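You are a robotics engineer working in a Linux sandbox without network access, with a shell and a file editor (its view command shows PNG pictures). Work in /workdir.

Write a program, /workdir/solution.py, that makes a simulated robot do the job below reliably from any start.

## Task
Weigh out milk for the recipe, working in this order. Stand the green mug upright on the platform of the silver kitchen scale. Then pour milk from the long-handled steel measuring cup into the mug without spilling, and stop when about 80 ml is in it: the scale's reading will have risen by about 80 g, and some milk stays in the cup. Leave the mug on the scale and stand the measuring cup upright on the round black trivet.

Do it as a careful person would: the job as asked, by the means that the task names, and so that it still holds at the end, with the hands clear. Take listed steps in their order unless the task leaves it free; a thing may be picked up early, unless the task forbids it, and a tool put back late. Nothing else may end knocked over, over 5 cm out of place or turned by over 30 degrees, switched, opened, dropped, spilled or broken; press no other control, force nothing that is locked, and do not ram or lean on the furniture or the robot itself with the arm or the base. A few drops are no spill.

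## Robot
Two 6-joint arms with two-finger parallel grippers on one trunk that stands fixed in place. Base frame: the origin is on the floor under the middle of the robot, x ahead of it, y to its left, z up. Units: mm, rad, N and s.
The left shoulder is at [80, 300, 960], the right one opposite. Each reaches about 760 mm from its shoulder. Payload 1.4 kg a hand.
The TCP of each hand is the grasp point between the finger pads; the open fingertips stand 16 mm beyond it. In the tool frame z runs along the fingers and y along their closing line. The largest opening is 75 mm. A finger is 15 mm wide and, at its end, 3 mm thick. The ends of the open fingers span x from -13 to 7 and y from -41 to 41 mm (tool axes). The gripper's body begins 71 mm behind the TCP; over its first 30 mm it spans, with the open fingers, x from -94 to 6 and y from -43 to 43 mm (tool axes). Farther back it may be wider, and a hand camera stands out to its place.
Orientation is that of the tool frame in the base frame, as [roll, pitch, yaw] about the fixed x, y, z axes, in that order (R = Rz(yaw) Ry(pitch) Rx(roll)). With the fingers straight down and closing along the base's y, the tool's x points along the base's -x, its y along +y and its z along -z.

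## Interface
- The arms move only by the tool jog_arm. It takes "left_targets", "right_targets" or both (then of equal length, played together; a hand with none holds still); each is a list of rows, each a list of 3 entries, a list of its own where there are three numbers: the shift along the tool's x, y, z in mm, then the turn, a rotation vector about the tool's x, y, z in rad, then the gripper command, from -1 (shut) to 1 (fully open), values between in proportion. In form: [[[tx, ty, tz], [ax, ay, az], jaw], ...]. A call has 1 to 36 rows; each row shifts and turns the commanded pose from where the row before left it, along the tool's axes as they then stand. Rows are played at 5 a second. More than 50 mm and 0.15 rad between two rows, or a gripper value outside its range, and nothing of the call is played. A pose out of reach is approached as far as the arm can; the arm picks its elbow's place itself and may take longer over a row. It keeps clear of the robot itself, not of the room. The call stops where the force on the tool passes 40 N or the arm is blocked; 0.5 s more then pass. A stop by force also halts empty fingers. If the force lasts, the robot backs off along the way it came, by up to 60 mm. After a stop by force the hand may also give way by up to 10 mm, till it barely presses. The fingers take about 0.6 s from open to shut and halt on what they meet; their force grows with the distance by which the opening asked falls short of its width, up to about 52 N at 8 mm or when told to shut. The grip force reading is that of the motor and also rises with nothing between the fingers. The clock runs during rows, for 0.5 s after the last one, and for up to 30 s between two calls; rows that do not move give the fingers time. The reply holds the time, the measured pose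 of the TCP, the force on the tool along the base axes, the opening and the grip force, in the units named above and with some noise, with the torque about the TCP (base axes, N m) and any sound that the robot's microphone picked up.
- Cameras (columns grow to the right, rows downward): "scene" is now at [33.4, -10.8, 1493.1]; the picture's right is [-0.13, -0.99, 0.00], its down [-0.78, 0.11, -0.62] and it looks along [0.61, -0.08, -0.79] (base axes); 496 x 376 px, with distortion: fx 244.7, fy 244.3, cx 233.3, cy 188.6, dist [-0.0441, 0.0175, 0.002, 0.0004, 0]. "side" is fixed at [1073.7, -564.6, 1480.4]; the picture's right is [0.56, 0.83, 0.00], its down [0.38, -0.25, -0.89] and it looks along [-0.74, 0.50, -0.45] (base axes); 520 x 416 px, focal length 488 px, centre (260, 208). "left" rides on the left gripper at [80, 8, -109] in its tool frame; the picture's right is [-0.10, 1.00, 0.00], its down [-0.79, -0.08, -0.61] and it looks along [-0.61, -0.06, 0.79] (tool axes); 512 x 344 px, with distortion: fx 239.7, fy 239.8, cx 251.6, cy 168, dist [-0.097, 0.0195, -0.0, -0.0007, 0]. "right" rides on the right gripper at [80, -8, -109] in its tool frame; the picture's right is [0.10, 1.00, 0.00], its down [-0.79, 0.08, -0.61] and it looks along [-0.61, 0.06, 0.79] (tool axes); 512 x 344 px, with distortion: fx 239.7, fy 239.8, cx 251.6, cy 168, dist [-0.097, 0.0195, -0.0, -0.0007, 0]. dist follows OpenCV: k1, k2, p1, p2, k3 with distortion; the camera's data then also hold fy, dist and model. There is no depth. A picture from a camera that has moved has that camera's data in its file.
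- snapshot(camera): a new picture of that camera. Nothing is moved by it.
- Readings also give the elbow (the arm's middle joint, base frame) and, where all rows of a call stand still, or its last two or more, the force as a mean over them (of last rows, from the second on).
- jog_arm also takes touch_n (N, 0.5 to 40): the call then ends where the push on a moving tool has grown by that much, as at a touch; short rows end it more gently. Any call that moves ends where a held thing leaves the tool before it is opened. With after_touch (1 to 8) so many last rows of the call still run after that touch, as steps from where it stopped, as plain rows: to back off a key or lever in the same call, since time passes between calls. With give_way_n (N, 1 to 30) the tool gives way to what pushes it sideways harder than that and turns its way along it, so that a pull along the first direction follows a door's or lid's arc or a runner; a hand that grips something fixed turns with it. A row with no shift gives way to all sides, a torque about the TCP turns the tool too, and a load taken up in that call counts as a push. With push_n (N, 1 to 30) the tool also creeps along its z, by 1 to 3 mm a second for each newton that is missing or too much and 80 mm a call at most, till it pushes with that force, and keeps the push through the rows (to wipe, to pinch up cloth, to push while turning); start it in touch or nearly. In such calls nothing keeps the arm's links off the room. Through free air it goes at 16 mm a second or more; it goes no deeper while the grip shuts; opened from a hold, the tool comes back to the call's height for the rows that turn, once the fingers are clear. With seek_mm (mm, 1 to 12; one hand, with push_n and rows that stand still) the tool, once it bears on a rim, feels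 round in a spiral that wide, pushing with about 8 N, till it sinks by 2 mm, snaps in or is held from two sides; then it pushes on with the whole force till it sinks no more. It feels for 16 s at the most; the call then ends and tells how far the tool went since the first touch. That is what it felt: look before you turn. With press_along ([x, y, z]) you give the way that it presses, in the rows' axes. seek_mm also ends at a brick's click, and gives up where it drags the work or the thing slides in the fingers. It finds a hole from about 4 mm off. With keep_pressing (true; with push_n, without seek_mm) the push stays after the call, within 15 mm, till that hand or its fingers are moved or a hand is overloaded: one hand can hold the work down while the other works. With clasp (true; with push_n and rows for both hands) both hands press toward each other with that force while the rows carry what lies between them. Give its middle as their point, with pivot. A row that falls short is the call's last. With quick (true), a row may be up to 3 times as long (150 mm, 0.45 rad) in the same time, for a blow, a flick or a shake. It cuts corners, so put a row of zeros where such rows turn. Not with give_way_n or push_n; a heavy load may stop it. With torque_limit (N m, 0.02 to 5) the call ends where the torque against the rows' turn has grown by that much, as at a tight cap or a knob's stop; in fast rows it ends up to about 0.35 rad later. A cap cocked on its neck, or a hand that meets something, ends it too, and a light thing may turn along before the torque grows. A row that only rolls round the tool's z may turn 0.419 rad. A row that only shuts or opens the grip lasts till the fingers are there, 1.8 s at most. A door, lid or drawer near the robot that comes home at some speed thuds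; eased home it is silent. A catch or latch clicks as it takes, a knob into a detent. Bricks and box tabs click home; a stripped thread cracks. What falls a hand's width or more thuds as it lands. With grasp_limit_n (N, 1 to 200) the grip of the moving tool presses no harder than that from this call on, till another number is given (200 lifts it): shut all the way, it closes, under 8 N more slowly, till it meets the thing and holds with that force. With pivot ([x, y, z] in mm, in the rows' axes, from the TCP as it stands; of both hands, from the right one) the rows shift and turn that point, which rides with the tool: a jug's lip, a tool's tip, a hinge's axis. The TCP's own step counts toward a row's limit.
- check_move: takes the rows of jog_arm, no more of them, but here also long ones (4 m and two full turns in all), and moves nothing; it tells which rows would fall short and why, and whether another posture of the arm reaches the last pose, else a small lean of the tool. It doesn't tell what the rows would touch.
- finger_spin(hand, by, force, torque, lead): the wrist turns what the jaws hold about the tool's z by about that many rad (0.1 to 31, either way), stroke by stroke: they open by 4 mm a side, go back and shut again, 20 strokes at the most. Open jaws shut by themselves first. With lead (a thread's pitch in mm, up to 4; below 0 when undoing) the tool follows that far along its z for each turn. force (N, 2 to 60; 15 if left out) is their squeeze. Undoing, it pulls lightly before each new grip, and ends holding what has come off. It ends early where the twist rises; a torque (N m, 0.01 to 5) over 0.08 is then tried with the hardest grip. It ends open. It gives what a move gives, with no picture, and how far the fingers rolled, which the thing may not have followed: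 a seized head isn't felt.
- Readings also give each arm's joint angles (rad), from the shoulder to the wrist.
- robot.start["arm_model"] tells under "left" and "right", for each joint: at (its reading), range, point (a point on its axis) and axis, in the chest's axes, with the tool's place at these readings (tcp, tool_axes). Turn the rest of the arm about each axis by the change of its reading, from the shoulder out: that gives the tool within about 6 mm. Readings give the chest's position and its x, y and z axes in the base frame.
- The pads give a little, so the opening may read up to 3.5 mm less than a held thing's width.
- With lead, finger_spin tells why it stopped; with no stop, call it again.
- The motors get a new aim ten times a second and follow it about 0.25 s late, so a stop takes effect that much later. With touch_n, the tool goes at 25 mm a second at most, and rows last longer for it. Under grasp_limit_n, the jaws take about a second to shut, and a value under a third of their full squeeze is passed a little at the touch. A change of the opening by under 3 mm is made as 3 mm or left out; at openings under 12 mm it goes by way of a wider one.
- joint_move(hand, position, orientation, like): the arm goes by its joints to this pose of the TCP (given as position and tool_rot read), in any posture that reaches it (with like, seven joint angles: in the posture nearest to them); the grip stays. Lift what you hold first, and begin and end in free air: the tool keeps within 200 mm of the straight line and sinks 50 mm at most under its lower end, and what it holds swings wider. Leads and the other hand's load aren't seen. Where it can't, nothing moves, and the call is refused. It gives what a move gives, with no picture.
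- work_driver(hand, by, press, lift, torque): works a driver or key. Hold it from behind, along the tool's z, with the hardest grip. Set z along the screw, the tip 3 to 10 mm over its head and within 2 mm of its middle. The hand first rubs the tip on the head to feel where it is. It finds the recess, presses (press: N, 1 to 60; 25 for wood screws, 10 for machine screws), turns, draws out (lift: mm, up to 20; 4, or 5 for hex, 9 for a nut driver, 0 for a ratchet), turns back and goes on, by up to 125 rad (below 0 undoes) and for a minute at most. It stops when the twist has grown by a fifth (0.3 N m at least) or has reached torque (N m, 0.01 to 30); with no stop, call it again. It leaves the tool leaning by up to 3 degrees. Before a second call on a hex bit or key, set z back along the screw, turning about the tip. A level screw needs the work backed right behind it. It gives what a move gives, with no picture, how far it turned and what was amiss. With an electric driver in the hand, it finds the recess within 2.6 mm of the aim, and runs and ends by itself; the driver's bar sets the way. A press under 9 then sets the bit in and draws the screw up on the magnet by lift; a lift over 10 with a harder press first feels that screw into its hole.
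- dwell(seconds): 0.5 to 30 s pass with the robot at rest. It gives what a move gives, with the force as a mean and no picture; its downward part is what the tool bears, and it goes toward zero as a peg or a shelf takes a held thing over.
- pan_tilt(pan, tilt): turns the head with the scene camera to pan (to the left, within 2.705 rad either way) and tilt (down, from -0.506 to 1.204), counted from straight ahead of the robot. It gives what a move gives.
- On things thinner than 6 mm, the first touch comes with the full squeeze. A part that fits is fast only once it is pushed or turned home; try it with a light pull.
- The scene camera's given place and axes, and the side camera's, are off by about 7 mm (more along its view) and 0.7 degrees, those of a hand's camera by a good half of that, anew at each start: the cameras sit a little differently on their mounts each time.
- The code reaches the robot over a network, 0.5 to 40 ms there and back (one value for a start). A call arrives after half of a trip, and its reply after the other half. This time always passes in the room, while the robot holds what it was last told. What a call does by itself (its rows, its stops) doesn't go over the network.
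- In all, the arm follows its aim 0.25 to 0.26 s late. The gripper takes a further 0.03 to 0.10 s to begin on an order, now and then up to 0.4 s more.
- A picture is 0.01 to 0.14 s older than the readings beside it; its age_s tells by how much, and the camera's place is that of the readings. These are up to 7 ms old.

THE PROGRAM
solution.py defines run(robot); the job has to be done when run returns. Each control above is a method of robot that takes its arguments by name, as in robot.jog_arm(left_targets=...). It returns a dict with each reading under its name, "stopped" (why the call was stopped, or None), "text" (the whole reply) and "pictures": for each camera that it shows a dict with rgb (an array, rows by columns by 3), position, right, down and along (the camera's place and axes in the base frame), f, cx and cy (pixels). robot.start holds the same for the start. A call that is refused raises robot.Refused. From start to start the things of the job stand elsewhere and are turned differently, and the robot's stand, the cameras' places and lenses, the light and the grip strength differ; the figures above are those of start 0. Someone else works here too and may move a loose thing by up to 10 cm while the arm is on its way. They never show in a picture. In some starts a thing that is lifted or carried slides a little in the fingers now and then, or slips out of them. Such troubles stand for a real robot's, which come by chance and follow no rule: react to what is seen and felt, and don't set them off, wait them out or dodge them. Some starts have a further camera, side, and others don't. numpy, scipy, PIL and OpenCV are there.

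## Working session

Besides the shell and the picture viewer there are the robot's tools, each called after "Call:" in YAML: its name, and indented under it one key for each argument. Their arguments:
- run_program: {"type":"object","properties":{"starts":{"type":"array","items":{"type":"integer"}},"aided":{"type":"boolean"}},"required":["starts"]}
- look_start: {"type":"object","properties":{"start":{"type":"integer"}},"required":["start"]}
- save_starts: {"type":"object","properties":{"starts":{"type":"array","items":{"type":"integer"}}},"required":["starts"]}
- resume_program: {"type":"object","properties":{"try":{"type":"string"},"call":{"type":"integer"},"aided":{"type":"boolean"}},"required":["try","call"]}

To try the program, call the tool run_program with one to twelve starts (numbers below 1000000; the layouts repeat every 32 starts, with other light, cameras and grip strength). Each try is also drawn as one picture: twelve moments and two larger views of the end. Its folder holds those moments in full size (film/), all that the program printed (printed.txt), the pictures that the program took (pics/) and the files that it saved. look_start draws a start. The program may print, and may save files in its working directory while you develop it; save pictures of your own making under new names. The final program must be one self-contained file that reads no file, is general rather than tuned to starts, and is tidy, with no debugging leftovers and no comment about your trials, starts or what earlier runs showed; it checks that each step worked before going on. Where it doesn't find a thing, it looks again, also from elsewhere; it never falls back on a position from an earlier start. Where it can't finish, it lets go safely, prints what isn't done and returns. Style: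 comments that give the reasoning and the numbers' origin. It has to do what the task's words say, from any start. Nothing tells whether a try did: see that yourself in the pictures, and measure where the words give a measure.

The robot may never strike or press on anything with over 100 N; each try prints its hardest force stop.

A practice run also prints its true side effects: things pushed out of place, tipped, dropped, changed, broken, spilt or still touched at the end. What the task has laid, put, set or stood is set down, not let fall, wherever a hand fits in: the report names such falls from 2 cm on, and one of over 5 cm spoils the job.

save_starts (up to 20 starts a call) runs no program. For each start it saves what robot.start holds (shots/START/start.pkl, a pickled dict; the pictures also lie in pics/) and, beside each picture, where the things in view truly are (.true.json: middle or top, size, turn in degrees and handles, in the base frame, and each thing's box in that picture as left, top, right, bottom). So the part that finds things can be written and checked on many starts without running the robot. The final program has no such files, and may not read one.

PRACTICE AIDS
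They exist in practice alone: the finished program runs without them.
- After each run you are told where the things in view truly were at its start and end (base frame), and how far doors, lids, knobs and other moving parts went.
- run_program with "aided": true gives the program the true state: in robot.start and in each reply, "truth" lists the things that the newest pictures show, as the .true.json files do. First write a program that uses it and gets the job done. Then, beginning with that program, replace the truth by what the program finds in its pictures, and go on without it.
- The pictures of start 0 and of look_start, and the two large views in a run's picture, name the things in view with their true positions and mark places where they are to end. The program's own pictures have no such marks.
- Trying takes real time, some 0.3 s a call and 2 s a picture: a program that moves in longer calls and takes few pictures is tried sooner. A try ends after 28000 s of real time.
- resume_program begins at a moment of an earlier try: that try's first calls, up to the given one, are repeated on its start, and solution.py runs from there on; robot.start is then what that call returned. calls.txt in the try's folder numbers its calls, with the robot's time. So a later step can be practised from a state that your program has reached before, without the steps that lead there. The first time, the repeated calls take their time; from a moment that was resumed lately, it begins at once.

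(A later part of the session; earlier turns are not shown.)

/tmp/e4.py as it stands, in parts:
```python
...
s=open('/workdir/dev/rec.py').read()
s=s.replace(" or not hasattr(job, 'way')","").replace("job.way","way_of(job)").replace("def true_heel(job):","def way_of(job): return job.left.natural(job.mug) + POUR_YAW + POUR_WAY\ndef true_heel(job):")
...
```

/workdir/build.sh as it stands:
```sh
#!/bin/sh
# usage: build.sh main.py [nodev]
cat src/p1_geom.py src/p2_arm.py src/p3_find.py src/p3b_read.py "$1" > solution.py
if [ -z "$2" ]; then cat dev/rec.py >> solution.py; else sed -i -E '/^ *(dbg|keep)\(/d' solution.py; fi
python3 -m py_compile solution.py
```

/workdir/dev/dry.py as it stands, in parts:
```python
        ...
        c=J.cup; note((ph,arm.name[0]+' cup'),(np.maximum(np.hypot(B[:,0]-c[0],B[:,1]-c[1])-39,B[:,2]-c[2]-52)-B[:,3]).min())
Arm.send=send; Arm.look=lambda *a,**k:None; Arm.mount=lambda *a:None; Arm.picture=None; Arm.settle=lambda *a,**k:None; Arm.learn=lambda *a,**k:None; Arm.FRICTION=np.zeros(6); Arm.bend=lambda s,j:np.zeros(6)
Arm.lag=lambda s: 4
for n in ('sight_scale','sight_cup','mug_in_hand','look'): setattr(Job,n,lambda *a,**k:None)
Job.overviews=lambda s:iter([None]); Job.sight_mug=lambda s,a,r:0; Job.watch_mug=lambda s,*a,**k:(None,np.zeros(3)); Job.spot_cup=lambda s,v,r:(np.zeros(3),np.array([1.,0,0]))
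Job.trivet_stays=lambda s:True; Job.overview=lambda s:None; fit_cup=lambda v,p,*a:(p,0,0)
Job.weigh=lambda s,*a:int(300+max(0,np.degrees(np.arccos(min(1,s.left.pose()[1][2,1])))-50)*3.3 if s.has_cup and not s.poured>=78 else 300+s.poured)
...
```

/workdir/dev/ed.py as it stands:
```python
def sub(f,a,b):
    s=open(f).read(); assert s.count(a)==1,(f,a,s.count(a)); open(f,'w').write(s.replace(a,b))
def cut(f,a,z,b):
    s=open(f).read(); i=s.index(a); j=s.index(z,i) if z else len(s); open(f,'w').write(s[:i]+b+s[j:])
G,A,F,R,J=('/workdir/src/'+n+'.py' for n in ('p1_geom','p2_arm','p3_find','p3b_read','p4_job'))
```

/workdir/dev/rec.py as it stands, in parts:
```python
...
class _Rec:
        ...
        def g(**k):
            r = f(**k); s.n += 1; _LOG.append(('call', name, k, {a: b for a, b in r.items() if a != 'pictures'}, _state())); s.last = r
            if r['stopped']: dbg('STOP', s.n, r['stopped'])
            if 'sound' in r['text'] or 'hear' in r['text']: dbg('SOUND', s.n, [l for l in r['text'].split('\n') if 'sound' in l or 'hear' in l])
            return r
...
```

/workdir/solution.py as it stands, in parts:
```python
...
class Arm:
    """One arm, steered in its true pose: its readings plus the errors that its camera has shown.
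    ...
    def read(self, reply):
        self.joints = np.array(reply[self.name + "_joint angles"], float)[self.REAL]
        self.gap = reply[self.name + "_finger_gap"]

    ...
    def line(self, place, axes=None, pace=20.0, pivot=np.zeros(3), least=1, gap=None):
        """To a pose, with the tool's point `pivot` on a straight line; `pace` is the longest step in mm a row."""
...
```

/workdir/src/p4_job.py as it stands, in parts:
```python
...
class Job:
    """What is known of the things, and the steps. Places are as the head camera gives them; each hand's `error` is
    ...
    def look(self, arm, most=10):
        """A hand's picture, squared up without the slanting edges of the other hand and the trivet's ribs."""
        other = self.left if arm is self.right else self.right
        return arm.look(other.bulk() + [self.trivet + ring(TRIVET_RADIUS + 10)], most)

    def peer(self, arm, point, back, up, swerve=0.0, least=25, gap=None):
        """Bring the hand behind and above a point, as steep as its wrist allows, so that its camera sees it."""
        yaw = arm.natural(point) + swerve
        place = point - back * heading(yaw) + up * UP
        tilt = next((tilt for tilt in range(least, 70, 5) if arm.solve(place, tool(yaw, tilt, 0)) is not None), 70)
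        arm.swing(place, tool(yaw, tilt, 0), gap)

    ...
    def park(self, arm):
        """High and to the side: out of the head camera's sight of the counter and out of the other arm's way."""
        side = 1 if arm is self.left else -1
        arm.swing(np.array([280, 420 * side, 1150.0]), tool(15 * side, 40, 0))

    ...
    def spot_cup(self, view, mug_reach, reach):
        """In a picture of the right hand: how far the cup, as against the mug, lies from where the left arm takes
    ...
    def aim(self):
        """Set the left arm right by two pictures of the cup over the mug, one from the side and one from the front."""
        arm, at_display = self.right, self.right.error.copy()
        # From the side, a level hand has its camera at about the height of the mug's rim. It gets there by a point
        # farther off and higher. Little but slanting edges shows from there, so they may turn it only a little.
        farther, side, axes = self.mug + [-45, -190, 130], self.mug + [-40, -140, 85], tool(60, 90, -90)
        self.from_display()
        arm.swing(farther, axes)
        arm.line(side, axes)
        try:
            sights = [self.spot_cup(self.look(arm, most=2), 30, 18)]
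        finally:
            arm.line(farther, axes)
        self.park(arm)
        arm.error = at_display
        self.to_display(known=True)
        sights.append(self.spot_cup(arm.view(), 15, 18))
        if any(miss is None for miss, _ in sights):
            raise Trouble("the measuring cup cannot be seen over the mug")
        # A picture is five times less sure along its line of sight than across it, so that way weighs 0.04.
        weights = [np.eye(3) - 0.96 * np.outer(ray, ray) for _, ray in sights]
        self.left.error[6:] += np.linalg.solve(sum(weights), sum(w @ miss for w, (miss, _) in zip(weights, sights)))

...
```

```bash
cd /workdir && python3 - <<'EOF'
exec(open('/workdir/dev/ed.py').read())
sub(J,'''        try:
            sights = [self.spot_cup(self.look(arm, most=2), 30, 18)]
        finally:
            arm.line(farther, axes)
''','''        sights = [self.spot_cup(self.look(arm, most=2), 30, 18)]
        arm.line(farther, axes)
''')
D='/workdir/dev/dry.py'
sub(D,"Arm.mount=lambda *a:None;","Arm.view=Arm.glance=lambda *a:None; Arm.shut_gently=lambda s:(setattr(s,'gap',3),setattr(s,'jaw',-1));")
sub(D,"Job.watch_mug=lambda s,*a,**k:(None,np.zeros(3)); Job.spot_cup=lambda s,v,r:","Job.anchor=lambda s,*a,**k:np.zeros(3); Job.spot_cup=lambda s,*a:")
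sub(D,"Job.trivet_stays=lambda s:True;","Job.trivet_stays=lambda s:(s.peer(s.right,s.trivet,250,150,swerve=25,least=50),s.park(s.right),True)[2];")
EOF
time python3 dev/dry.py 0 3 10 14 17 25 2>&1 | cut -c1-150 | tail -32; cat > dev/lint.py <<'EOF'
import ast,builtins,re
src=open('/workdir/solution.py').read(); T=ast.parse(src)
top={n.name for n in T.body if isinstance(n,(ast.FunctionDef,ast.ClassDef))}|{x.id for n in T.body if isinstance(n,ast.Assign) for t in n.targets for x in ast.walk(t) if isinstance(x,ast.Name)}|{(a.asname or a.name) for n in T.body if isinstance(n,(ast.Import,ast.ImportFrom)) for a in n.names}
loads={x.id for x in ast.walk(T) if isinstance(x,ast.Name) and isinstance(x.ctx,ast.Load)}
print('unused top',top-loads)
attrs={x.attr for x in ast.walk(T) if isinstance(x,ast.Attribute) and isinstance(x.ctx,ast.Load)}
fs=[n for n in T.body if isinstance(n,ast.FunctionDef)]+[m for n in T.body if isinstance(n,ast.ClassDef) for m in n.body if isinstance(m,ast.FunctionDef)]
print('unused methods',[m.name for n in T.body if isinstance(n,ast.ClassDef) for m in n.body if isinstance(m,ast.FunctionDef) and m.name not in attrs and m.name[0]!='_'])
print('unread attrs',{x.attr for x in ast.walk(T) if isinstance(x,ast.Attribute) and isinstance(x.ctx,ast.Store)}-attrs)
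for f in fs:
    st={x.id for x in ast.walk(f) if isinstance(x,ast.Name) and isinstance(x.ctx,ast.Store)}|{a.arg for a in ast.walk(f) if isinstance(a,ast.arg)}|{g.name for g in ast.walk(f) if isinstance(g,(ast.FunctionDef,ast.ExceptHandler)) and g is not f}
    ld={x.id for x in ast.walk(f) if isinstance(x,ast.Name) and isinstance(x.ctx,ast.Load)}
    if st-ld-{'_',None}: print(f.name,'unused',st-ld-{'_',None})
    if ld-st-top-set(dir(builtins)): print(f.name,'UNDEFINED',ld-st-top-set(dir(builtins)))
    if st&top-{f.name}: print(f.name,'shadows',st&top)
EOF
./build.sh src/p4_job.py nodev; python3 dev/lint.py; ./build.sh src/p4_job.py
```

```text
0 [588 -50] [430 196] 189 plan right handle -70 take 13 put 25 final -58 40 46 46
3 [638 -50] [525 183] 190 plan right handle 130 take 6 put 23 final 147 40 55 55
10 [ 638 -100] [470 192] 194 plan right handle 10 take 25 put 18 final 3 40 52 55
14 [638 -50] [496 227] 200 plan right handle 80 take -37 put 38 final 155 40 61 67
17 [588 -50] [431 182] 191 plan right handle 110 take -20 put 25 final 155 40 46 49
25 [588 -50] [471 195] 188 plan right handle -105 take 12 put 25 final -92 40 46 46
('clear_hands/withdraw', 'l floor') (-32, 10)
('clear_hands/withdraw', 'r floor') (-29, 3)
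('clear_hands/withdraw', 'r mug') (11, 25)
('move_mug/pinch_mug', 'r mug') (-26, 25)
('move_mug/stand_mug/release/release', 'r mug') (-31, 25)
('take_cup', 'l floor') (-2, 0)
('take_cup', 'l mug') (15, 25)
('take_cup', 'l cup') (4, 25)
('pour/tip', 'cup-mug') (11, 25)
('pour/tip', 'l mug') (12, 25)
('pour/trickle/tip', 'cup-mug') (4, 0)
('pour/trickle/tip', 'l mug') (0, 0)
('put_cup', 'l floor') (1, 0)
('put_cup/release/release', 'l floor') (1, 0)
('put_cup/release/release', 'l cup') (7, 0)
unused top {'run'}
unused methods []
unread attrs set()
peer unused {'self'}
grasp unused {'self'}
release unused {'self'}
mug_in_hand unused {'self'}
real	0m18.719s
user	0m18.003s
sys	0m0.557s
```

Call:
run_program:
  starts: [96,97,98,99,100,101,102,103,104,105,106,107]

```text
start 96: the program ran to its end; ended at 255 s after 136 calls; force stops 0; side effects: none; picture: runs/041_start96/film.png
truly, at the start (base frame, mm): mug middle [422.0, -239.0, 947.0], turned -71.0 degrees; kitchen scale pan top [588.0, -50.0, 918.0], turned -90.0 degrees; measuring cup middle [659.0, 73.0, 926.0], turned -90.0 degrees; trivet top [430.0, 196.0, 918.0], turned 146.0 degrees; trivet middle [430.0, 196.0, 909.0], turned 146.0 degrees; crumb tub middle [722.0, 375.0, 926.0], turned -73.0 degrees; kitchen scale tare button middle [484.0, -105.0, 919.0], slid to -0.0 (shut 0.0, open 2.0)
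truly, at the end (base frame, mm): mug middle [595.0, -70.0, 965.0], turned -52.0 degrees; kitchen scale pan top [588.0, -50.0, 918.0], turned -90.0 degrees; measuring cup middle [447.0, 156.0, 944.0], turned -65.0 degrees; trivet top [430.0, 196.0, 918.0], turned 146.0 degrees; trivet middle [430.0, 196.0, 909.0], turned 146.0 degrees; kitchen scale tare button middle [484.0, -105.0, 919.0], slid to -0.0 (shut 0.0, open 2.0)
truly, parts that move: kitchen scale tare button slides from 0 (shut) to 2 (open) mm: -0 at the start, -0 to -0 on the way, -0 at the end; top right drawer unit drawer slides from 0 (shut) to 475 (open) mm: 0 at the start, 0 to 0 on the way, 0 at the end; second right drawer unit drawer slides from 0 (shut) to 475 (open) mm: 0 at the start, 0 to 0 on the way, 0 at the end
The scale's reading rose by 82 g; 80 g were asked.

start 97: the program ran to its end; ended at 270 s after 140 calls; force stops 0; side effects: none; picture: runs/041_start97/film.png
truly, at the start (base frame, mm): mug middle [483.0, -186.0, 947.0], turned 17.0 degrees; kitchen scale pan top [588.0, 0.0, 918.0], turned -90.0 degrees; measuring cup middle [659.0, 123.0, 926.0], turned -90.0 degrees; trivet top [449.0, 315.0, 918.0], turned -35.0 degrees; trivet middle [449.0, 315.0, 909.0], turned -35.0 degrees; top right drawer unit drawer middle [559.0, -150.0, 781.0], slid to 0.0 (shut 0.0, open 475.0); kitchen scale tare button middle [484.0, -55.0, 919.0], slid to -0.0 (shut 0.0, open 2.0); second right drawer unit drawer middle [559.0, -150.0, 637.0], slid to 0.0 (shut 0.0, open 475.0); right base cupboard door middle [359.0, 251.0, 511.0], turned to 0.0 degrees (shut 0.0, open 108.0); crumb tub middle [722.0, 425.0, 926.0], turned -73.0 degrees
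truly, at the end (base frame, mm): mug middle [595.0, -4.0, 965.0], turned 18.0 degrees; kitchen scale pan top [588.0, 0.0, 918.0], turned -90.0 degrees; measuring cup middle [475.0, 287.0, 944.0], turned -56.0 degrees; trivet top [449.0, 315.0, 918.0], turned -35.0 degrees; trivet middle [449.0, 315.0, 909.0], turned -35.0 degrees
truly, parts that move: top right drawer unit drawer slides from 0 (shut) to 475 (open) mm: 0 at the start, 0 to 0 on the way, 0 at the end; kitchen scale tare button slides from 0 (shut) to 2 (open) mm: -0 at the start, -0 to -0 on the way, -0 at the end; second right drawer unit drawer slides from 0 (shut) to 475 (open) mm: 0 at the start, 0 to 0 on the way, 0 at the end; right base cupboard door turns from 0 (shut) to 108 (open) degrees: 0 at the start, 0 to 0 on the way, 0 at the end
The scale's reading rose by 79 g; 80 g were asked.

start 98: the program ran to its end; ended at 261 s after 145 calls; force stops 0; side effects: none; picture: runs/041_start98/film.png
truly, at the start (base frame, mm): mug middle [535.0, -306.0, 947.0], turned -148.0 degrees; kitchen scale pan top [588.0, -100.0, 918.0], turned -90.0 degrees; measuring cup middle [659.0, 23.0, 926.0], turned -90.0 degrees; trivet top [426.0, 190.0, 918.0], turned 103.0 degrees; trivet middle [426.0, 190.0, 909.0], turned 103.0 degrees; kitchen scale tare button middle [484.0, -155.0, 919.0], slid to -0.0 (shut 0.0, open 2.0); crumb tub middle [722.0, 325.0, 926.0], turned -73.0 degrees
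truly, at the end (base frame, mm): mug middle [573.0, -124.0, 965.0], turned -127.0 degrees; kitchen scale pan top [588.0, -100.0, 918.0], turned -90.0 degrees; measuring cup middle [449.0, 149.0, 944.0], turned -54.0 degrees; trivet top [426.0, 190.0, 918.0], turned 103.0 degrees; trivet middle [426.0, 190.0, 909.0], turned 103.0 degrees; kitchen scale tare button middle [484.0, -155.0, 919.0], slid to -0.0 (shut 0.0, open 2.0)
truly, parts that move: kitchen scale tare button slides from 0 (shut) to 2 (open) mm: -0 at the start, -0 to -0 on the way, -0 at the end; top right drawer unit drawer slides from 0 (shut) to 475 (open) mm: 0 at the start, 0 to 0 on the way, 0 at the end; second right drawer unit drawer slides from 0 (shut) to 475 (open) mm: 0 at the start, 0 to 0 on the way, 0 at the end
The scale's reading rose by 79 g; 80 g were asked.

start 99: the program ran to its end; ended at 254 s after 137 calls; force stops 0; side effects: none; picture: runs/041_start99/film.png
truly, at the start (base frame, mm): mug middle [595.0, -231.0, 947.0], turned 131.0 degrees; kitchen scale pan top [638.0, -50.0, 918.0], turned -90.0 degrees; measuring cup middle [709.0, 73.0, 926.0], turned -90.0 degrees; trivet top [525.0, 183.0, 918.0], turned -85.0 degrees; trivet middle [525.0, 183.0, 909.0], turned -85.0 degrees; kitchen scale tare button middle [534.0, -105.0, 919.0], slid to -0.0 (shut 0.0, open 2.0); top right drawer unit drawer middle [609.0, -200.0, 781.0], slid to 0.0 (shut 0.0, open 475.0); right base cupboard door middle [409.0, 201.0, 511.0], turned to 0.0 degrees (shut 0.0, open 108.0); kitchen scale middle [620.0, -50.0, 909.0], turned -90.0 degrees; second right drawer unit drawer middle [609.0, -200.0, 637.0], slid to 0.0 (shut 0.0, open 475.0)
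truly, at the end (base frame, mm): mug middle [619.0, -56.0, 965.0], turned 146.0 degrees; kitchen scale pan top [638.0, -50.0, 918.0], turned -90.0 degrees; measuring cup middle [547.0, 134.0, 944.0], turned -77.0 degrees; trivet top [525.0, 183.0, 918.0], turned -85.0 degrees; trivet middle [525.0, 183.0, 909.0], turned -85.0 degrees
truly, parts that move: kitchen scale tare button slides from 0 (shut) to 2 (open) mm: -0 at the start, -0 to -0 on the way, -0 at the end; top right drawer unit drawer slides from 0 (shut) to 475 (open) mm: 0 at the start, 0 to 0 on the way, 0 at the end; right base cupboard door turns from 0 (shut) to 108 (open) degrees: 0 at the start, 0 to 0 on the way, 0 at the end; second right drawer unit drawer slides from 0 (shut) to 475 (open) mm: 0 at the start, 0 to 0 on the way, 0 at the end
The scale's reading rose by 80 g; 80 g were asked.

start 100: the program ran to its end; ended at 293 s after 158 calls; force stops 0; side effects: none; picture: runs/041_start100/film.png
truly, at the start (base frame, mm): mug middle [503.0, -361.0, 947.0], turned 34.0 degrees; kitchen scale pan top [588.0, -100.0, 918.0], turned -90.0 degrees; measuring cup middle [659.0, 23.0, 926.0], turned -90.0 degrees; trivet top [429.0, 214.0, 918.0], turned -167.0 degrees; trivet middle [429.0, 214.0, 909.0], turned -167.0 degrees; kitchen scale tare button middle [484.0, -155.0, 919.0], slid to -0.0 (shut 0.0, open 2.0); crumb tub middle [722.0, 325.0, 926.0], turned -73.0 degrees
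truly, at the end (base frame, mm): mug middle [606.0, -109.0, 965.0], turned 3.0 degrees; kitchen scale pan top [588.0, -100.0, 918.0], turned -90.0 degrees; measuring cup middle [451.0, 179.0, 944.0], turned -51.0 degrees; trivet top [429.0, 214.0, 918.0], turned -167.0 degrees; trivet middle [429.0, 214.0, 909.0], turned -167.0 degrees; kitchen scale tare button middle [484.0, -155.0, 919.0], slid to -0.0 (shut 0.0, open 2.0)
truly, parts that move: kitchen scale tare button slides from 0 (shut) to 2 (open) mm: -0 at the start, -0 to -0 on the way, -0 at the end; top right drawer unit drawer slides from 0 (shut) to 475 (open) mm: 0 at the start, 0 to 0 on the way, 0 at the end; second right drawer unit drawer slides from 0 (shut) to 475 (open) mm: 0 at the start, 0 to 0 on the way, 0 at the end
Letting go and looking again: the mug is not where it was.
The scale's reading rose by 77 g; 80 g were asked.

start 101: the program ran to its end; ended at 254 s after 141 calls; force stops 0; side effects: none; picture: runs/041_start101/film.png
truly, at the start (base frame, mm): mug middle [481.0, -274.0, 947.0], turned 118.0 degrees; kitchen scale pan top [588.0, -100.0, 918.0], turned -90.0 degrees; measuring cup middle [659.0, 23.0, 926.0], turned -90.0 degrees; trivet top [423.0, 159.0, 918.0], turned -39.0 degrees; trivet middle [423.0, 159.0, 909.0], turned -39.0 degrees; kitchen scale tare button middle [484.0, -155.0, 919.0], slid to -0.0 (shut 0.0, open 2.0); crumb tub middle [722.0, 325.0, 926.0], turned -73.0 degrees
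truly, at the end (base frame, mm): mug middle [566.0, -102.0, 965.0], turned 150.0 degrees; kitchen scale pan top [588.0, -100.0, 918.0], turned -90.0 degrees; measuring cup middle [451.0, 119.0, 944.0], turned -57.0 degrees; trivet top [423.0, 159.0, 918.0], turned -39.0 degrees; trivet middle [423.0, 159.0, 909.0], turned -39.0 degrees; kitchen scale tare button middle [484.0, -155.0, 919.0], slid to -0.0 (shut 0.0, open 2.0)
truly, parts that move: kitchen scale tare button slides from 0 (shut) to 2 (open) mm: -0 at the start, -0 to -0 on the way, -0 at the end; top right drawer unit drawer slides from 0 (shut) to 475 (open) mm: 0 at the start, 0 to 0 on the way, 0 at the end; second right drawer unit drawer slides from 0 (shut) to 475 (open) mm: 0 at the start, 0 to 0 on the way, 0 at the end
The scale's reading rose by 80 g; 80 g were asked.

start 102: the program ran to its end; ended at 307 s after 165 calls; force stops 0; side effects: none; picture: runs/041_start102/film.png
truly, at the start (base frame, mm): mug middle [473.0, -280.0, 947.0], turned 98.0 degrees; kitchen scale pan top [638.0, -100.0, 918.0], turned -90.0 degrees; measuring cup middle [709.0, 23.0, 926.0], turned -90.0 degrees; trivet top [480.0, 167.0, 918.0], turned -83.0 degrees; trivet middle [480.0, 167.0, 909.0], turned -83.0 degrees; kitchen scale tare button middle [534.0, -155.0, 919.0], slid to -0.0 (shut 0.0, open 2.0); top right drawer unit drawer middle [609.0, -250.0, 781.0], slid to 0.0 (shut 0.0, open 475.0); kitchen scale middle [620.0, -100.0, 909.0], turned -90.0 degrees; second right drawer unit drawer middle [609.0, -250.0, 637.0], slid to 0.0 (shut 0.0, open 475.0); right base cupboard door middle [409.0, 151.0, 511.0], turned to 0.0 degrees (shut 0.0, open 108.0)
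truly, at the end (base frame, mm): mug middle [613.0, -103.0, 965.0], turned 146.0 degrees; kitchen scale pan top [638.0, -100.0, 918.0], turned -90.0 degrees; measuring cup middle [499.0, 114.0, 944.0], turned -80.0 degrees; trivet top [480.0, 167.0, 918.0], turned -83.0 degrees; trivet middle [480.0, 167.0, 909.0], turned -83.0 degrees; kitchen scale tare button middle [534.0, -155.0, 919.0], slid to -0.0 (shut 0.0, open 2.0)
truly, parts that move: kitchen scale tare button slides from 0 (shut) to 2 (open) mm: -0 at the start, -0 to -0 on the way, -0 at the end; top right drawer unit drawer slides from 0 (shut) to 475 (open) mm: 0 at the start, 0 to 0 on the way, 0 at the end; second right drawer unit drawer slides from 0 (shut) to 475 (open) mm: 0 at the start, 0 to 0 on the way, 0 at the end; right base cupboard door turns from 0 (shut) to 108 (open) degrees: 0 at the start, 0 to 0 on the way, 0 at the end
Letting go and looking again: the mug is not where it was.
Letting go and looking again: the scale's display cannot be read.
The scale's reading rose by 80 g; 80 g were asked.

start 103: the program ran to its end; ended at 262 s after 135 calls; force stops 0; side effects: none; picture: runs/041_start103/film.png
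truly, at the start (base frame, mm): mug middle [565.0, -266.0, 947.0], turned 16.0 degrees; kitchen scale pan top [588.0, -50.0, 918.0], turned -90.0 degrees; measuring cup middle [659.0, 73.0, 926.0], turned -90.0 degrees; trivet top [436.0, 242.0, 918.0], turned 163.0 degrees; trivet middle [436.0, 242.0, 909.0], turned 163.0 degrees; crumb tub middle [722.0, 375.0, 926.0], turned -73.0 degrees
truly, at the end (base frame, mm): mug middle [599.0, -63.0, 965.0], turned -6.0 degrees; kitchen scale pan top [588.0, -50.0, 918.0], turned -90.0 degrees; measuring cup middle [469.0, 211.0, 944.0], turned -43.0 degrees; trivet top [436.0, 242.0, 918.0], turned 163.0 degrees; trivet middle [436.0, 242.0, 909.0], turned 163.0 degrees; kitchen scale tare button middle [484.0, -105.0, 919.0], slid to -0.0 (shut 0.0, open 2.0)
truly, parts that move: kitchen scale tare button slides from 0 (shut) to 2 (open) mm: -0 at the start, -0 to -0 on the way, -0 at the end; top right drawer unit drawer slides from 0 (shut) to 475 (open) mm: 0 at the start, 0 to 0 on the way, 0 at the end; second right drawer unit drawer slides from 0 (shut) to 475 (open) mm: 0 at the start, 0 to 0 on the way, 0 at the end
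The scale's reading rose by 79 g; 80 g were asked.

start 104: the program ran to its end; ended at 259 s after 143 calls; force stops 0; side effects: none; picture: runs/041_start104/film.png
truly, at the start (base frame, mm): mug middle [499.0, -300.0, 947.0], turned 95.0 degrees; kitchen scale pan top [588.0, -50.0, 918.0], turned -90.0 degrees; measuring cup middle [659.0, 73.0, 926.0], turned -90.0 degrees; trivet top [416.0, 146.0, 918.0], turned -175.0 degrees; trivet middle [416.0, 146.0, 909.0], turned -175.0 degrees; crumb tub middle [722.0, 375.0, 926.0], turned -73.0 degrees; kitchen scale tare button middle [484.0, -105.0, 919.0], slid to -0.0 (shut 0.0, open 2.0)
truly, at the end (base frame, mm): mug middle [574.0, -51.0, 965.0], turned 149.0 degrees; kitchen scale pan top [588.0, -50.0, 918.0], turned -90.0 degrees; measuring cup middle [428.0, 112.0, 944.0], turned -56.0 degrees; trivet top [416.0, 146.0, 918.0], turned -175.0 degrees; trivet middle [416.0, 146.0, 909.0], turned -175.0 degrees; kitchen scale tare button middle [484.0, -105.0, 919.0], slid to -0.0 (shut 0.0, open 2.0)
truly, parts that move: kitchen scale tare button slides from 0 (shut) to 2 (open) mm: -0 at the start, -0 to -0 on the way, -0 at the end; top right drawer unit drawer slides from 0 (shut) to 475 (open) mm: 0 at the start, 0 to 0 on the way, 0 at the end; second right drawer unit drawer slides from 0 (shut) to 475 (open) mm: 0 at the start, 0 to 0 on the way, 0 at the end
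The scale's reading rose by 79 g; 80 g were asked.

start 105: the program ran to its end; ended at 264 s after 144 calls; force stops 0; side effects: none; picture: runs/041_start105/film.png
truly, at the start (base frame, mm): mug middle [386.0, -253.0, 947.0], turned 177.0 degrees; kitchen scale pan top [588.0, -50.0, 918.0], turned -90.0 degrees; measuring cup middle [659.0, 73.0, 926.0], turned -90.0 degrees; trivet top [448.0, 181.0, 918.0], turned -158.0 degrees; trivet middle [448.0, 181.0, 909.0], turned -158.0 degrees; crumb tub middle [722.0, 375.0, 926.0], turned -73.0 degrees; kitchen scale tare button middle [484.0, -105.0, 919.0], slid to -0.0 (shut 0.0, open 2.0)
truly, at the end (base frame, mm): mug middle [568.0, -61.0, 965.0], turned -167.0 degrees; kitchen scale pan top [588.0, -50.0, 918.0], turned -90.0 degrees; measuring cup middle [469.0, 138.0, 944.0], turned -62.0 degrees; trivet top [448.0, 181.0, 918.0], turned -158.0 degrees; trivet middle [448.0, 181.0, 909.0], turned -158.0 degrees; kitchen scale tare button middle [484.0, -105.0, 919.0], slid to -0.0 (shut 0.0, open 2.0)
truly, parts that move: kitchen scale tare button slides from 0 (shut) to 2 (open) mm: -0 at the start, -0 to -0 on the way, -0 at the end; top right drawer unit drawer slides from 0 (shut) to 475 (open) mm: 0 at the start, 0 to 0 on the way, 0 at the end; second right drawer unit drawer slides from 0 (shut) to 475 (open) mm: 0 at the start, 0 to 0 on the way, 0 at the end
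The scale's reading rose by 78 g; 80 g were asked.

start 106: the program ran to its end; ended at 329 s after 254 calls; force stops 0; side effects: none; picture: runs/041_start106/film.png
truly, at the start (base frame, mm): mug middle [550.0, -336.0, 947.0], turned 9.0 degrees; kitchen scale pan top [638.0, -100.0, 918.0], turned -90.0 degrees; measuring cup middle [709.0, 23.0, 926.0], turned -90.0 degrees; trivet top [470.0, 192.0, 918.0], turned -46.0 degrees; trivet middle [470.0, 192.0, 909.0], turned -46.0 degrees; kitchen scale tare button middle [534.0, -155.0, 919.0], slid to -0.0 (shut 0.0, open 2.0); top right drawer unit drawer middle [609.0, -250.0, 781.0], slid to 0.0 (shut 0.0, open 475.0); kitchen scale middle [620.0, -100.0, 909.0], turned -90.0 degrees; second right drawer unit drawer middle [609.0, -250.0, 637.0], slid to 0.0 (shut 0.0, open 475.0); right base cupboard door middle [409.0, 151.0, 511.0], turned to 0.0 degrees (shut 0.0, open 108.0)
truly, at the end (base frame, mm): mug middle [654.0, -114.0, 965.0], turned 2.0 degrees; kitchen scale pan top [638.0, -100.0, 918.0], turned -90.0 degrees; measuring cup middle [509.0, 147.0, 944.0], turned -57.0 degrees; trivet top [470.0, 192.0, 918.0], turned -46.0 degrees; trivet middle [470.0, 192.0, 909.0], turned -46.0 degrees; kitchen scale tare button middle [534.0, -155.0, 919.0], slid to -0.0 (shut 0.0, open 2.0)
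truly, parts that move: kitchen scale tare button slides from 0 (shut) to 2 (open) mm: -0 at the start, -0 to -0 on the way, -0 at the end; top right drawer unit drawer slides from 0 (shut) to 475 (open) mm: 0 at the start, 0 to 0 on the way, 0 at the end; second right drawer unit drawer slides from 0 (shut) to 475 (open) mm: 0 at the start, 0 to 0 on the way, 0 at the end; right base cupboard door turns from 0 (shut) to 108 (open) degrees: 0 at the start, 0 to 0 on the way, 0 at the end
The scale's reading rose by 83 g; 80 g were asked.

start 107: the program ran to its end; ended at 261 s after 144 calls; force stops 0; side effects: none; picture: runs/041_start107/film.png
truly, at the start (base frame, mm): mug middle [492.0, -288.0, 947.0], turned -40.0 degrees; kitchen scale pan top [638.0, -100.0, 918.0], turned -90.0 degrees; measuring cup middle [709.0, 23.0, 926.0], turned -90.0 degrees; trivet top [500.0, 121.0, 918.0], turned -171.0 degrees; trivet middle [500.0, 121.0, 909.0], turned -171.0 degrees; kitchen scale tare button middle [534.0, -155.0, 919.0], slid to -0.0 (shut 0.0, open 2.0); top right drawer unit drawer middle [609.0, -250.0, 781.0], slid to 0.0 (shut 0.0, open 475.0); kitchen scale middle [620.0, -100.0, 909.0], turned -90.0 degrees; second right drawer unit drawer middle [609.0, -250.0, 637.0], slid to 0.0 (shut 0.0, open 475.0); right base cupboard door middle [409.0, 151.0, 511.0], turned to 0.0 degrees (shut 0.0, open 108.0)
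truly, at the end (base frame, mm): mug middle [646.0, -116.0, 965.0], turned -25.0 degrees; kitchen scale pan top [638.0, -100.0, 918.0], turned -90.0 degrees; measuring cup middle [506.0, 74.0, 944.0], turned -89.0 degrees; trivet top [500.0, 121.0, 918.0], turned -171.0 degrees; kitchen scale tare button middle [534.0, -155.0, 919.0], slid to -0.0 (shut 0.0, open 2.0); trivet middle [500.0, 121.0, 909.0], turned -171.0 degrees
truly, parts that move: kitchen scale tare button slides from 0 (shut) to 2 (open) mm: -0 at the start, -0 to -0 on the way, -0 at the end; top right drawer unit drawer slides from 0 (shut) to 475 (open) mm: 0 at the start, 0 to 0 on the way, 0 at the end; second right drawer unit drawer slides from 0 (shut) to 475 (open) mm: 0 at the start, 0 to 0 on the way, 0 at the end; right base cupboard door turns from 0 (shut) to 108 (open) degrees: 0 at the start, 0 to 0 on the way, 0 at the end
The scale's reading rose by 82 g; 80 g were asked.
```

```bash
cd /workdir && cp -r src src_bak5 && ls runs | tail -15 && cat runs/041_start102/dbg.txt | head -150
```

```text
038_start1
039_start1
040_start51
041_start100
041_start101
041_start102
041_start103
041_start104
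041_start105
041_start106
041_start107
041_start96
041_start97
041_start98
041_start99
seat l [  5.9   1.2 -10.4] 0.98
seat r [-0.2  3.2 -2. ] 0.96
 sq [-0.  -0.2  0.2] 0.08 498
  mug [ 474.1 -300.5  900. ] 0.76
   sure [('0.58', 0.48)] [ 618.2 -104.2  918. ]
   sure [('0.74', 0.63)] [480.6 154.9 900. ]
   sure [('0.78', 0.65)] [703.5  58.1 900. ]
TODO ['stand the mug ', 'pour the milk', 'stand the meas'] 8
 sq [ 3.2 -3.3 -0.4] 0.25 146
scale r [14.   8.2 -1.3] 0.78
 sq [ 0.  -0.9 -0.1] 0.13 173
mug r [ 3.3 -1.2  6.9] lean 0 0.88
plan right handle 100 take -45 put 18 final 163 40 55 60
 sq [-0.5  0.1 -0.1] 0.20 197
mug r [-15.4 -21.9  10.1] lean 0 0.19
TROUBLE the mug is not where it was 14
 sq [-0.  -0.2  0.2] 0.08 486
  mug [ 468.  -249.9  900. ] 0.79
   sure [('0.57', 0.48), ('0.57', 0.36)] [ 617.9 -104.6  918. ]
   sure [('0.75', 0.63), ('0.75', 0.45)] [480.4 154.4 900. ]
   sure [('0.79', 0.65), ('0.79', 0.27), ('0.79', 0.45)] [703.7  57.9 900. ]
TODO ['stand the mug ', 'pour the milk', 'stand the meas'] 19
 sq [ 3.4 -3.8 -0.5] 0.19 133
scale r [15.3  8.7  3.5] 0.77
 sq [ 0.  -0.3 -0. ] 0.15 178
mug r [ 0.7 -3.2  1.4] lean 0 0.86
plan right handle 95 take -38 put 18 final 152 40 55 60
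 sq [-0.7 -0.  -0.3] 0.19 198
mug r [ 3.3 -2.6  1.6] lean 0 0.75
 sq [ 0.1 -0.1  0.5] 0.24 204
mug r [0.1 2.4 1.8] lean 0 0.72
at mug [ 0.1 -0.4 -0.4]
gap 10.0
held 8.4 [ 9.3 -7.1  1.3] 4 0.83
held 8.4 [-2.   0.3 -3. ] 1 0.79
low [0.1 0.3 8.4]
down 5 [ 0.  -1.3  7.4]
 sq [-0.1 -0.1  0.2] 0.08 486
  mug [ 642.1 -122.7  900. ] 0.88
   sure [('0.22', 0.48), ('0.63', 0.36)] [ 616.6 -104.9  918. ]
   sure [('0.73', 0.63), ('0.73', 0.45)] [479.3 154.  900. ]
   sure [('0.79', 0.65), ('0.79', 0.27), ('0.79', 0.45)] [702.2  57.8 900. ]
TODO ['pour the milk', 'stand the meas'] 45
 sq [ 0.5 -4.9 -0.5] 0.12 223
scale r [-9.4  6.3  5.3] 0.57
 sq [-0.   0.1 -0.1] 0.11 257
scale r [-1.8  0.1  1.2] 0.55
read 494 0.587 0.001
read 999 0.608 0.001
read 499 0.595 0.002
TROUBLE the scale's display cannot be read 56
 sq [-0.  -0.1  0.2] 0.08 497
  mug [ 642.6 -122.6  900. ] 0.87
   sure [('0.21', 0.48), ('0.62', 0.36)] [ 617.  -104.7  918. ]
   sure [('0.74', 0.63), ('0.74', 0.45)] [479.9 154.5 900. ]
   sure [('0.78', 0.65), ('0.79', 0.27), ('0.79', 0.45)] [702.8  58.  900. ]
TODO ['pour the milk', 'stand the meas'] 61
 sq [ 0.5 -4.9 -0.5] 0.12 226
scale r [25.2  5.5  5. ] 0.59
 sq [-0.1  0.3 -0.2] 0.12 222
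scale r [ 2.  -3.   1.9] 0.64
read 300 0.949 0.060
 sq [ 2.1 -2.1 -1. ] 0.14 140
watch [3.2 1.5 0.1] 0.65
 sq [-0.5 -0.2 -0.4] 0.13 162
cup [-0.5  7.2  9.5] 0.93
 sq [ 0.2 -0.1  0.2] 0.15 142
cup [-1.7 -1.8 -2.5] 0.80
 sq [ 0.1  0.  -0.1] 0.12 155
cup [-1.4 -0.8 -1.6] 0.65
at cup [-0.5 -0.1  0.5]
at cup [ 0.2 -0.1  1.4]
at cup [0.4 0.  0.5]
shut 2.0 [ 0.6 -0.1  1.6]
lift 2.0 [1.9 0.8 2.4]
 sq [ 1.1 -0.1 -0.4] 0.43 102
 sq [-0. -0.  0.] 0.15 189
watch [4.4 0.3 2.7] 0.80
spot [ 0.5 -7.9  2.4] 0.89 
 sq [0.1 0.8 0.9] 0.21 56
watch [ 0.7 10.2 -1.4] 0.91
spot [ 2.5 -5.4  0.8] 0.71 
 sq [ 0.1  0.  -0.1] 0.12 166
scale r [-0.2 -0.4  1.3] 0.67
watch [4.8 1.4 2.2] 0.78
spot [1.6 2.3 0.8] 0.73 
read 300 0.962 0.068
spot [-2.8 -0.1 -2.2] 0.75 
tip 13.0
read 300 0.960 0.066
spot [ 2.1 -2.   0.4] 0.58 
tip 16.0
read 300 0.961 0.066
spot [-4.6 -0.3  1.1] 0.64 
tip 19.0
read 300 0.961 0.068
spot [-4.2 -0.3  0. ] 0.65 
tip 22.0
read 300 0.965 0.064
spot [-1.  -0.2  1.5] 0.69 
tip 25.0
read 300 0.968 0.067
spot [ 0.7 -0.6 -0.6] 0.67 
tip 28.0
read 300 0.968 0.067
spot [0.3 0.2 0.3] 0.70 
tip 31.0
read 304 0.971 0.071
spot [-2.7 -0.2  1. ] 0.67 
tip 34.0
read 316 0.958 0.019
spot [-2.  -0.7 -0.7] 0.73 
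tip 37.0
read 327 0.971 0.078
spot [-0.7  0.3 -0.1] 0.72 
tip 40.0
read 338 0.959 0.031
spot [-2.1 -0.1  1.7] 0.75 
tip 43.0
read 349 0.957 0.022
spot [-2.4  0.3  0.4] 0.70 
tip 46.0
read 359 0.953 0.023
spot [-0.6 -0.1 -1.1] 0.67 
tip 49.0
read 369 0.957 0.018
spot [ 2.9  1.1 -0.2] 0.73 
tip 51.8
read 376 0.973 0.027
spot [2.9 0.1 1.6] 0.71 
tip 52.8
read 381 0.975 0.033
spot [ 2.1 -0.5 -0.9] 0.70 
read 380 0.958 0.036
poured 80
 sq [-0.   0.2  0.5] 0.23 117
trivet [-19.6 -19.7 -11.2] 0.66
low [1.5 0.7 4.4]
down 5 [ 0.6  1.3 -4.9]
down 11 [ 0.5  1.5 -4.6]
 sq [-0.  -0.2  0.2] 0.08 477
  mug [ 643.8 -122.2  900. ] 0.86
   sure [('0.48', 0.48), ('0.61', 0.36)] [ 616.9 -103.7  918. ]
   sure [('0.52', 0.63), ('0.52', 0.45)] [481.7 155.2 900. ]
   sure [('0.51', 0.65), ('0.51', 0.27), ('0.51', 0.45)] [504.5 151.6 900. ]
TODO [] 165
```

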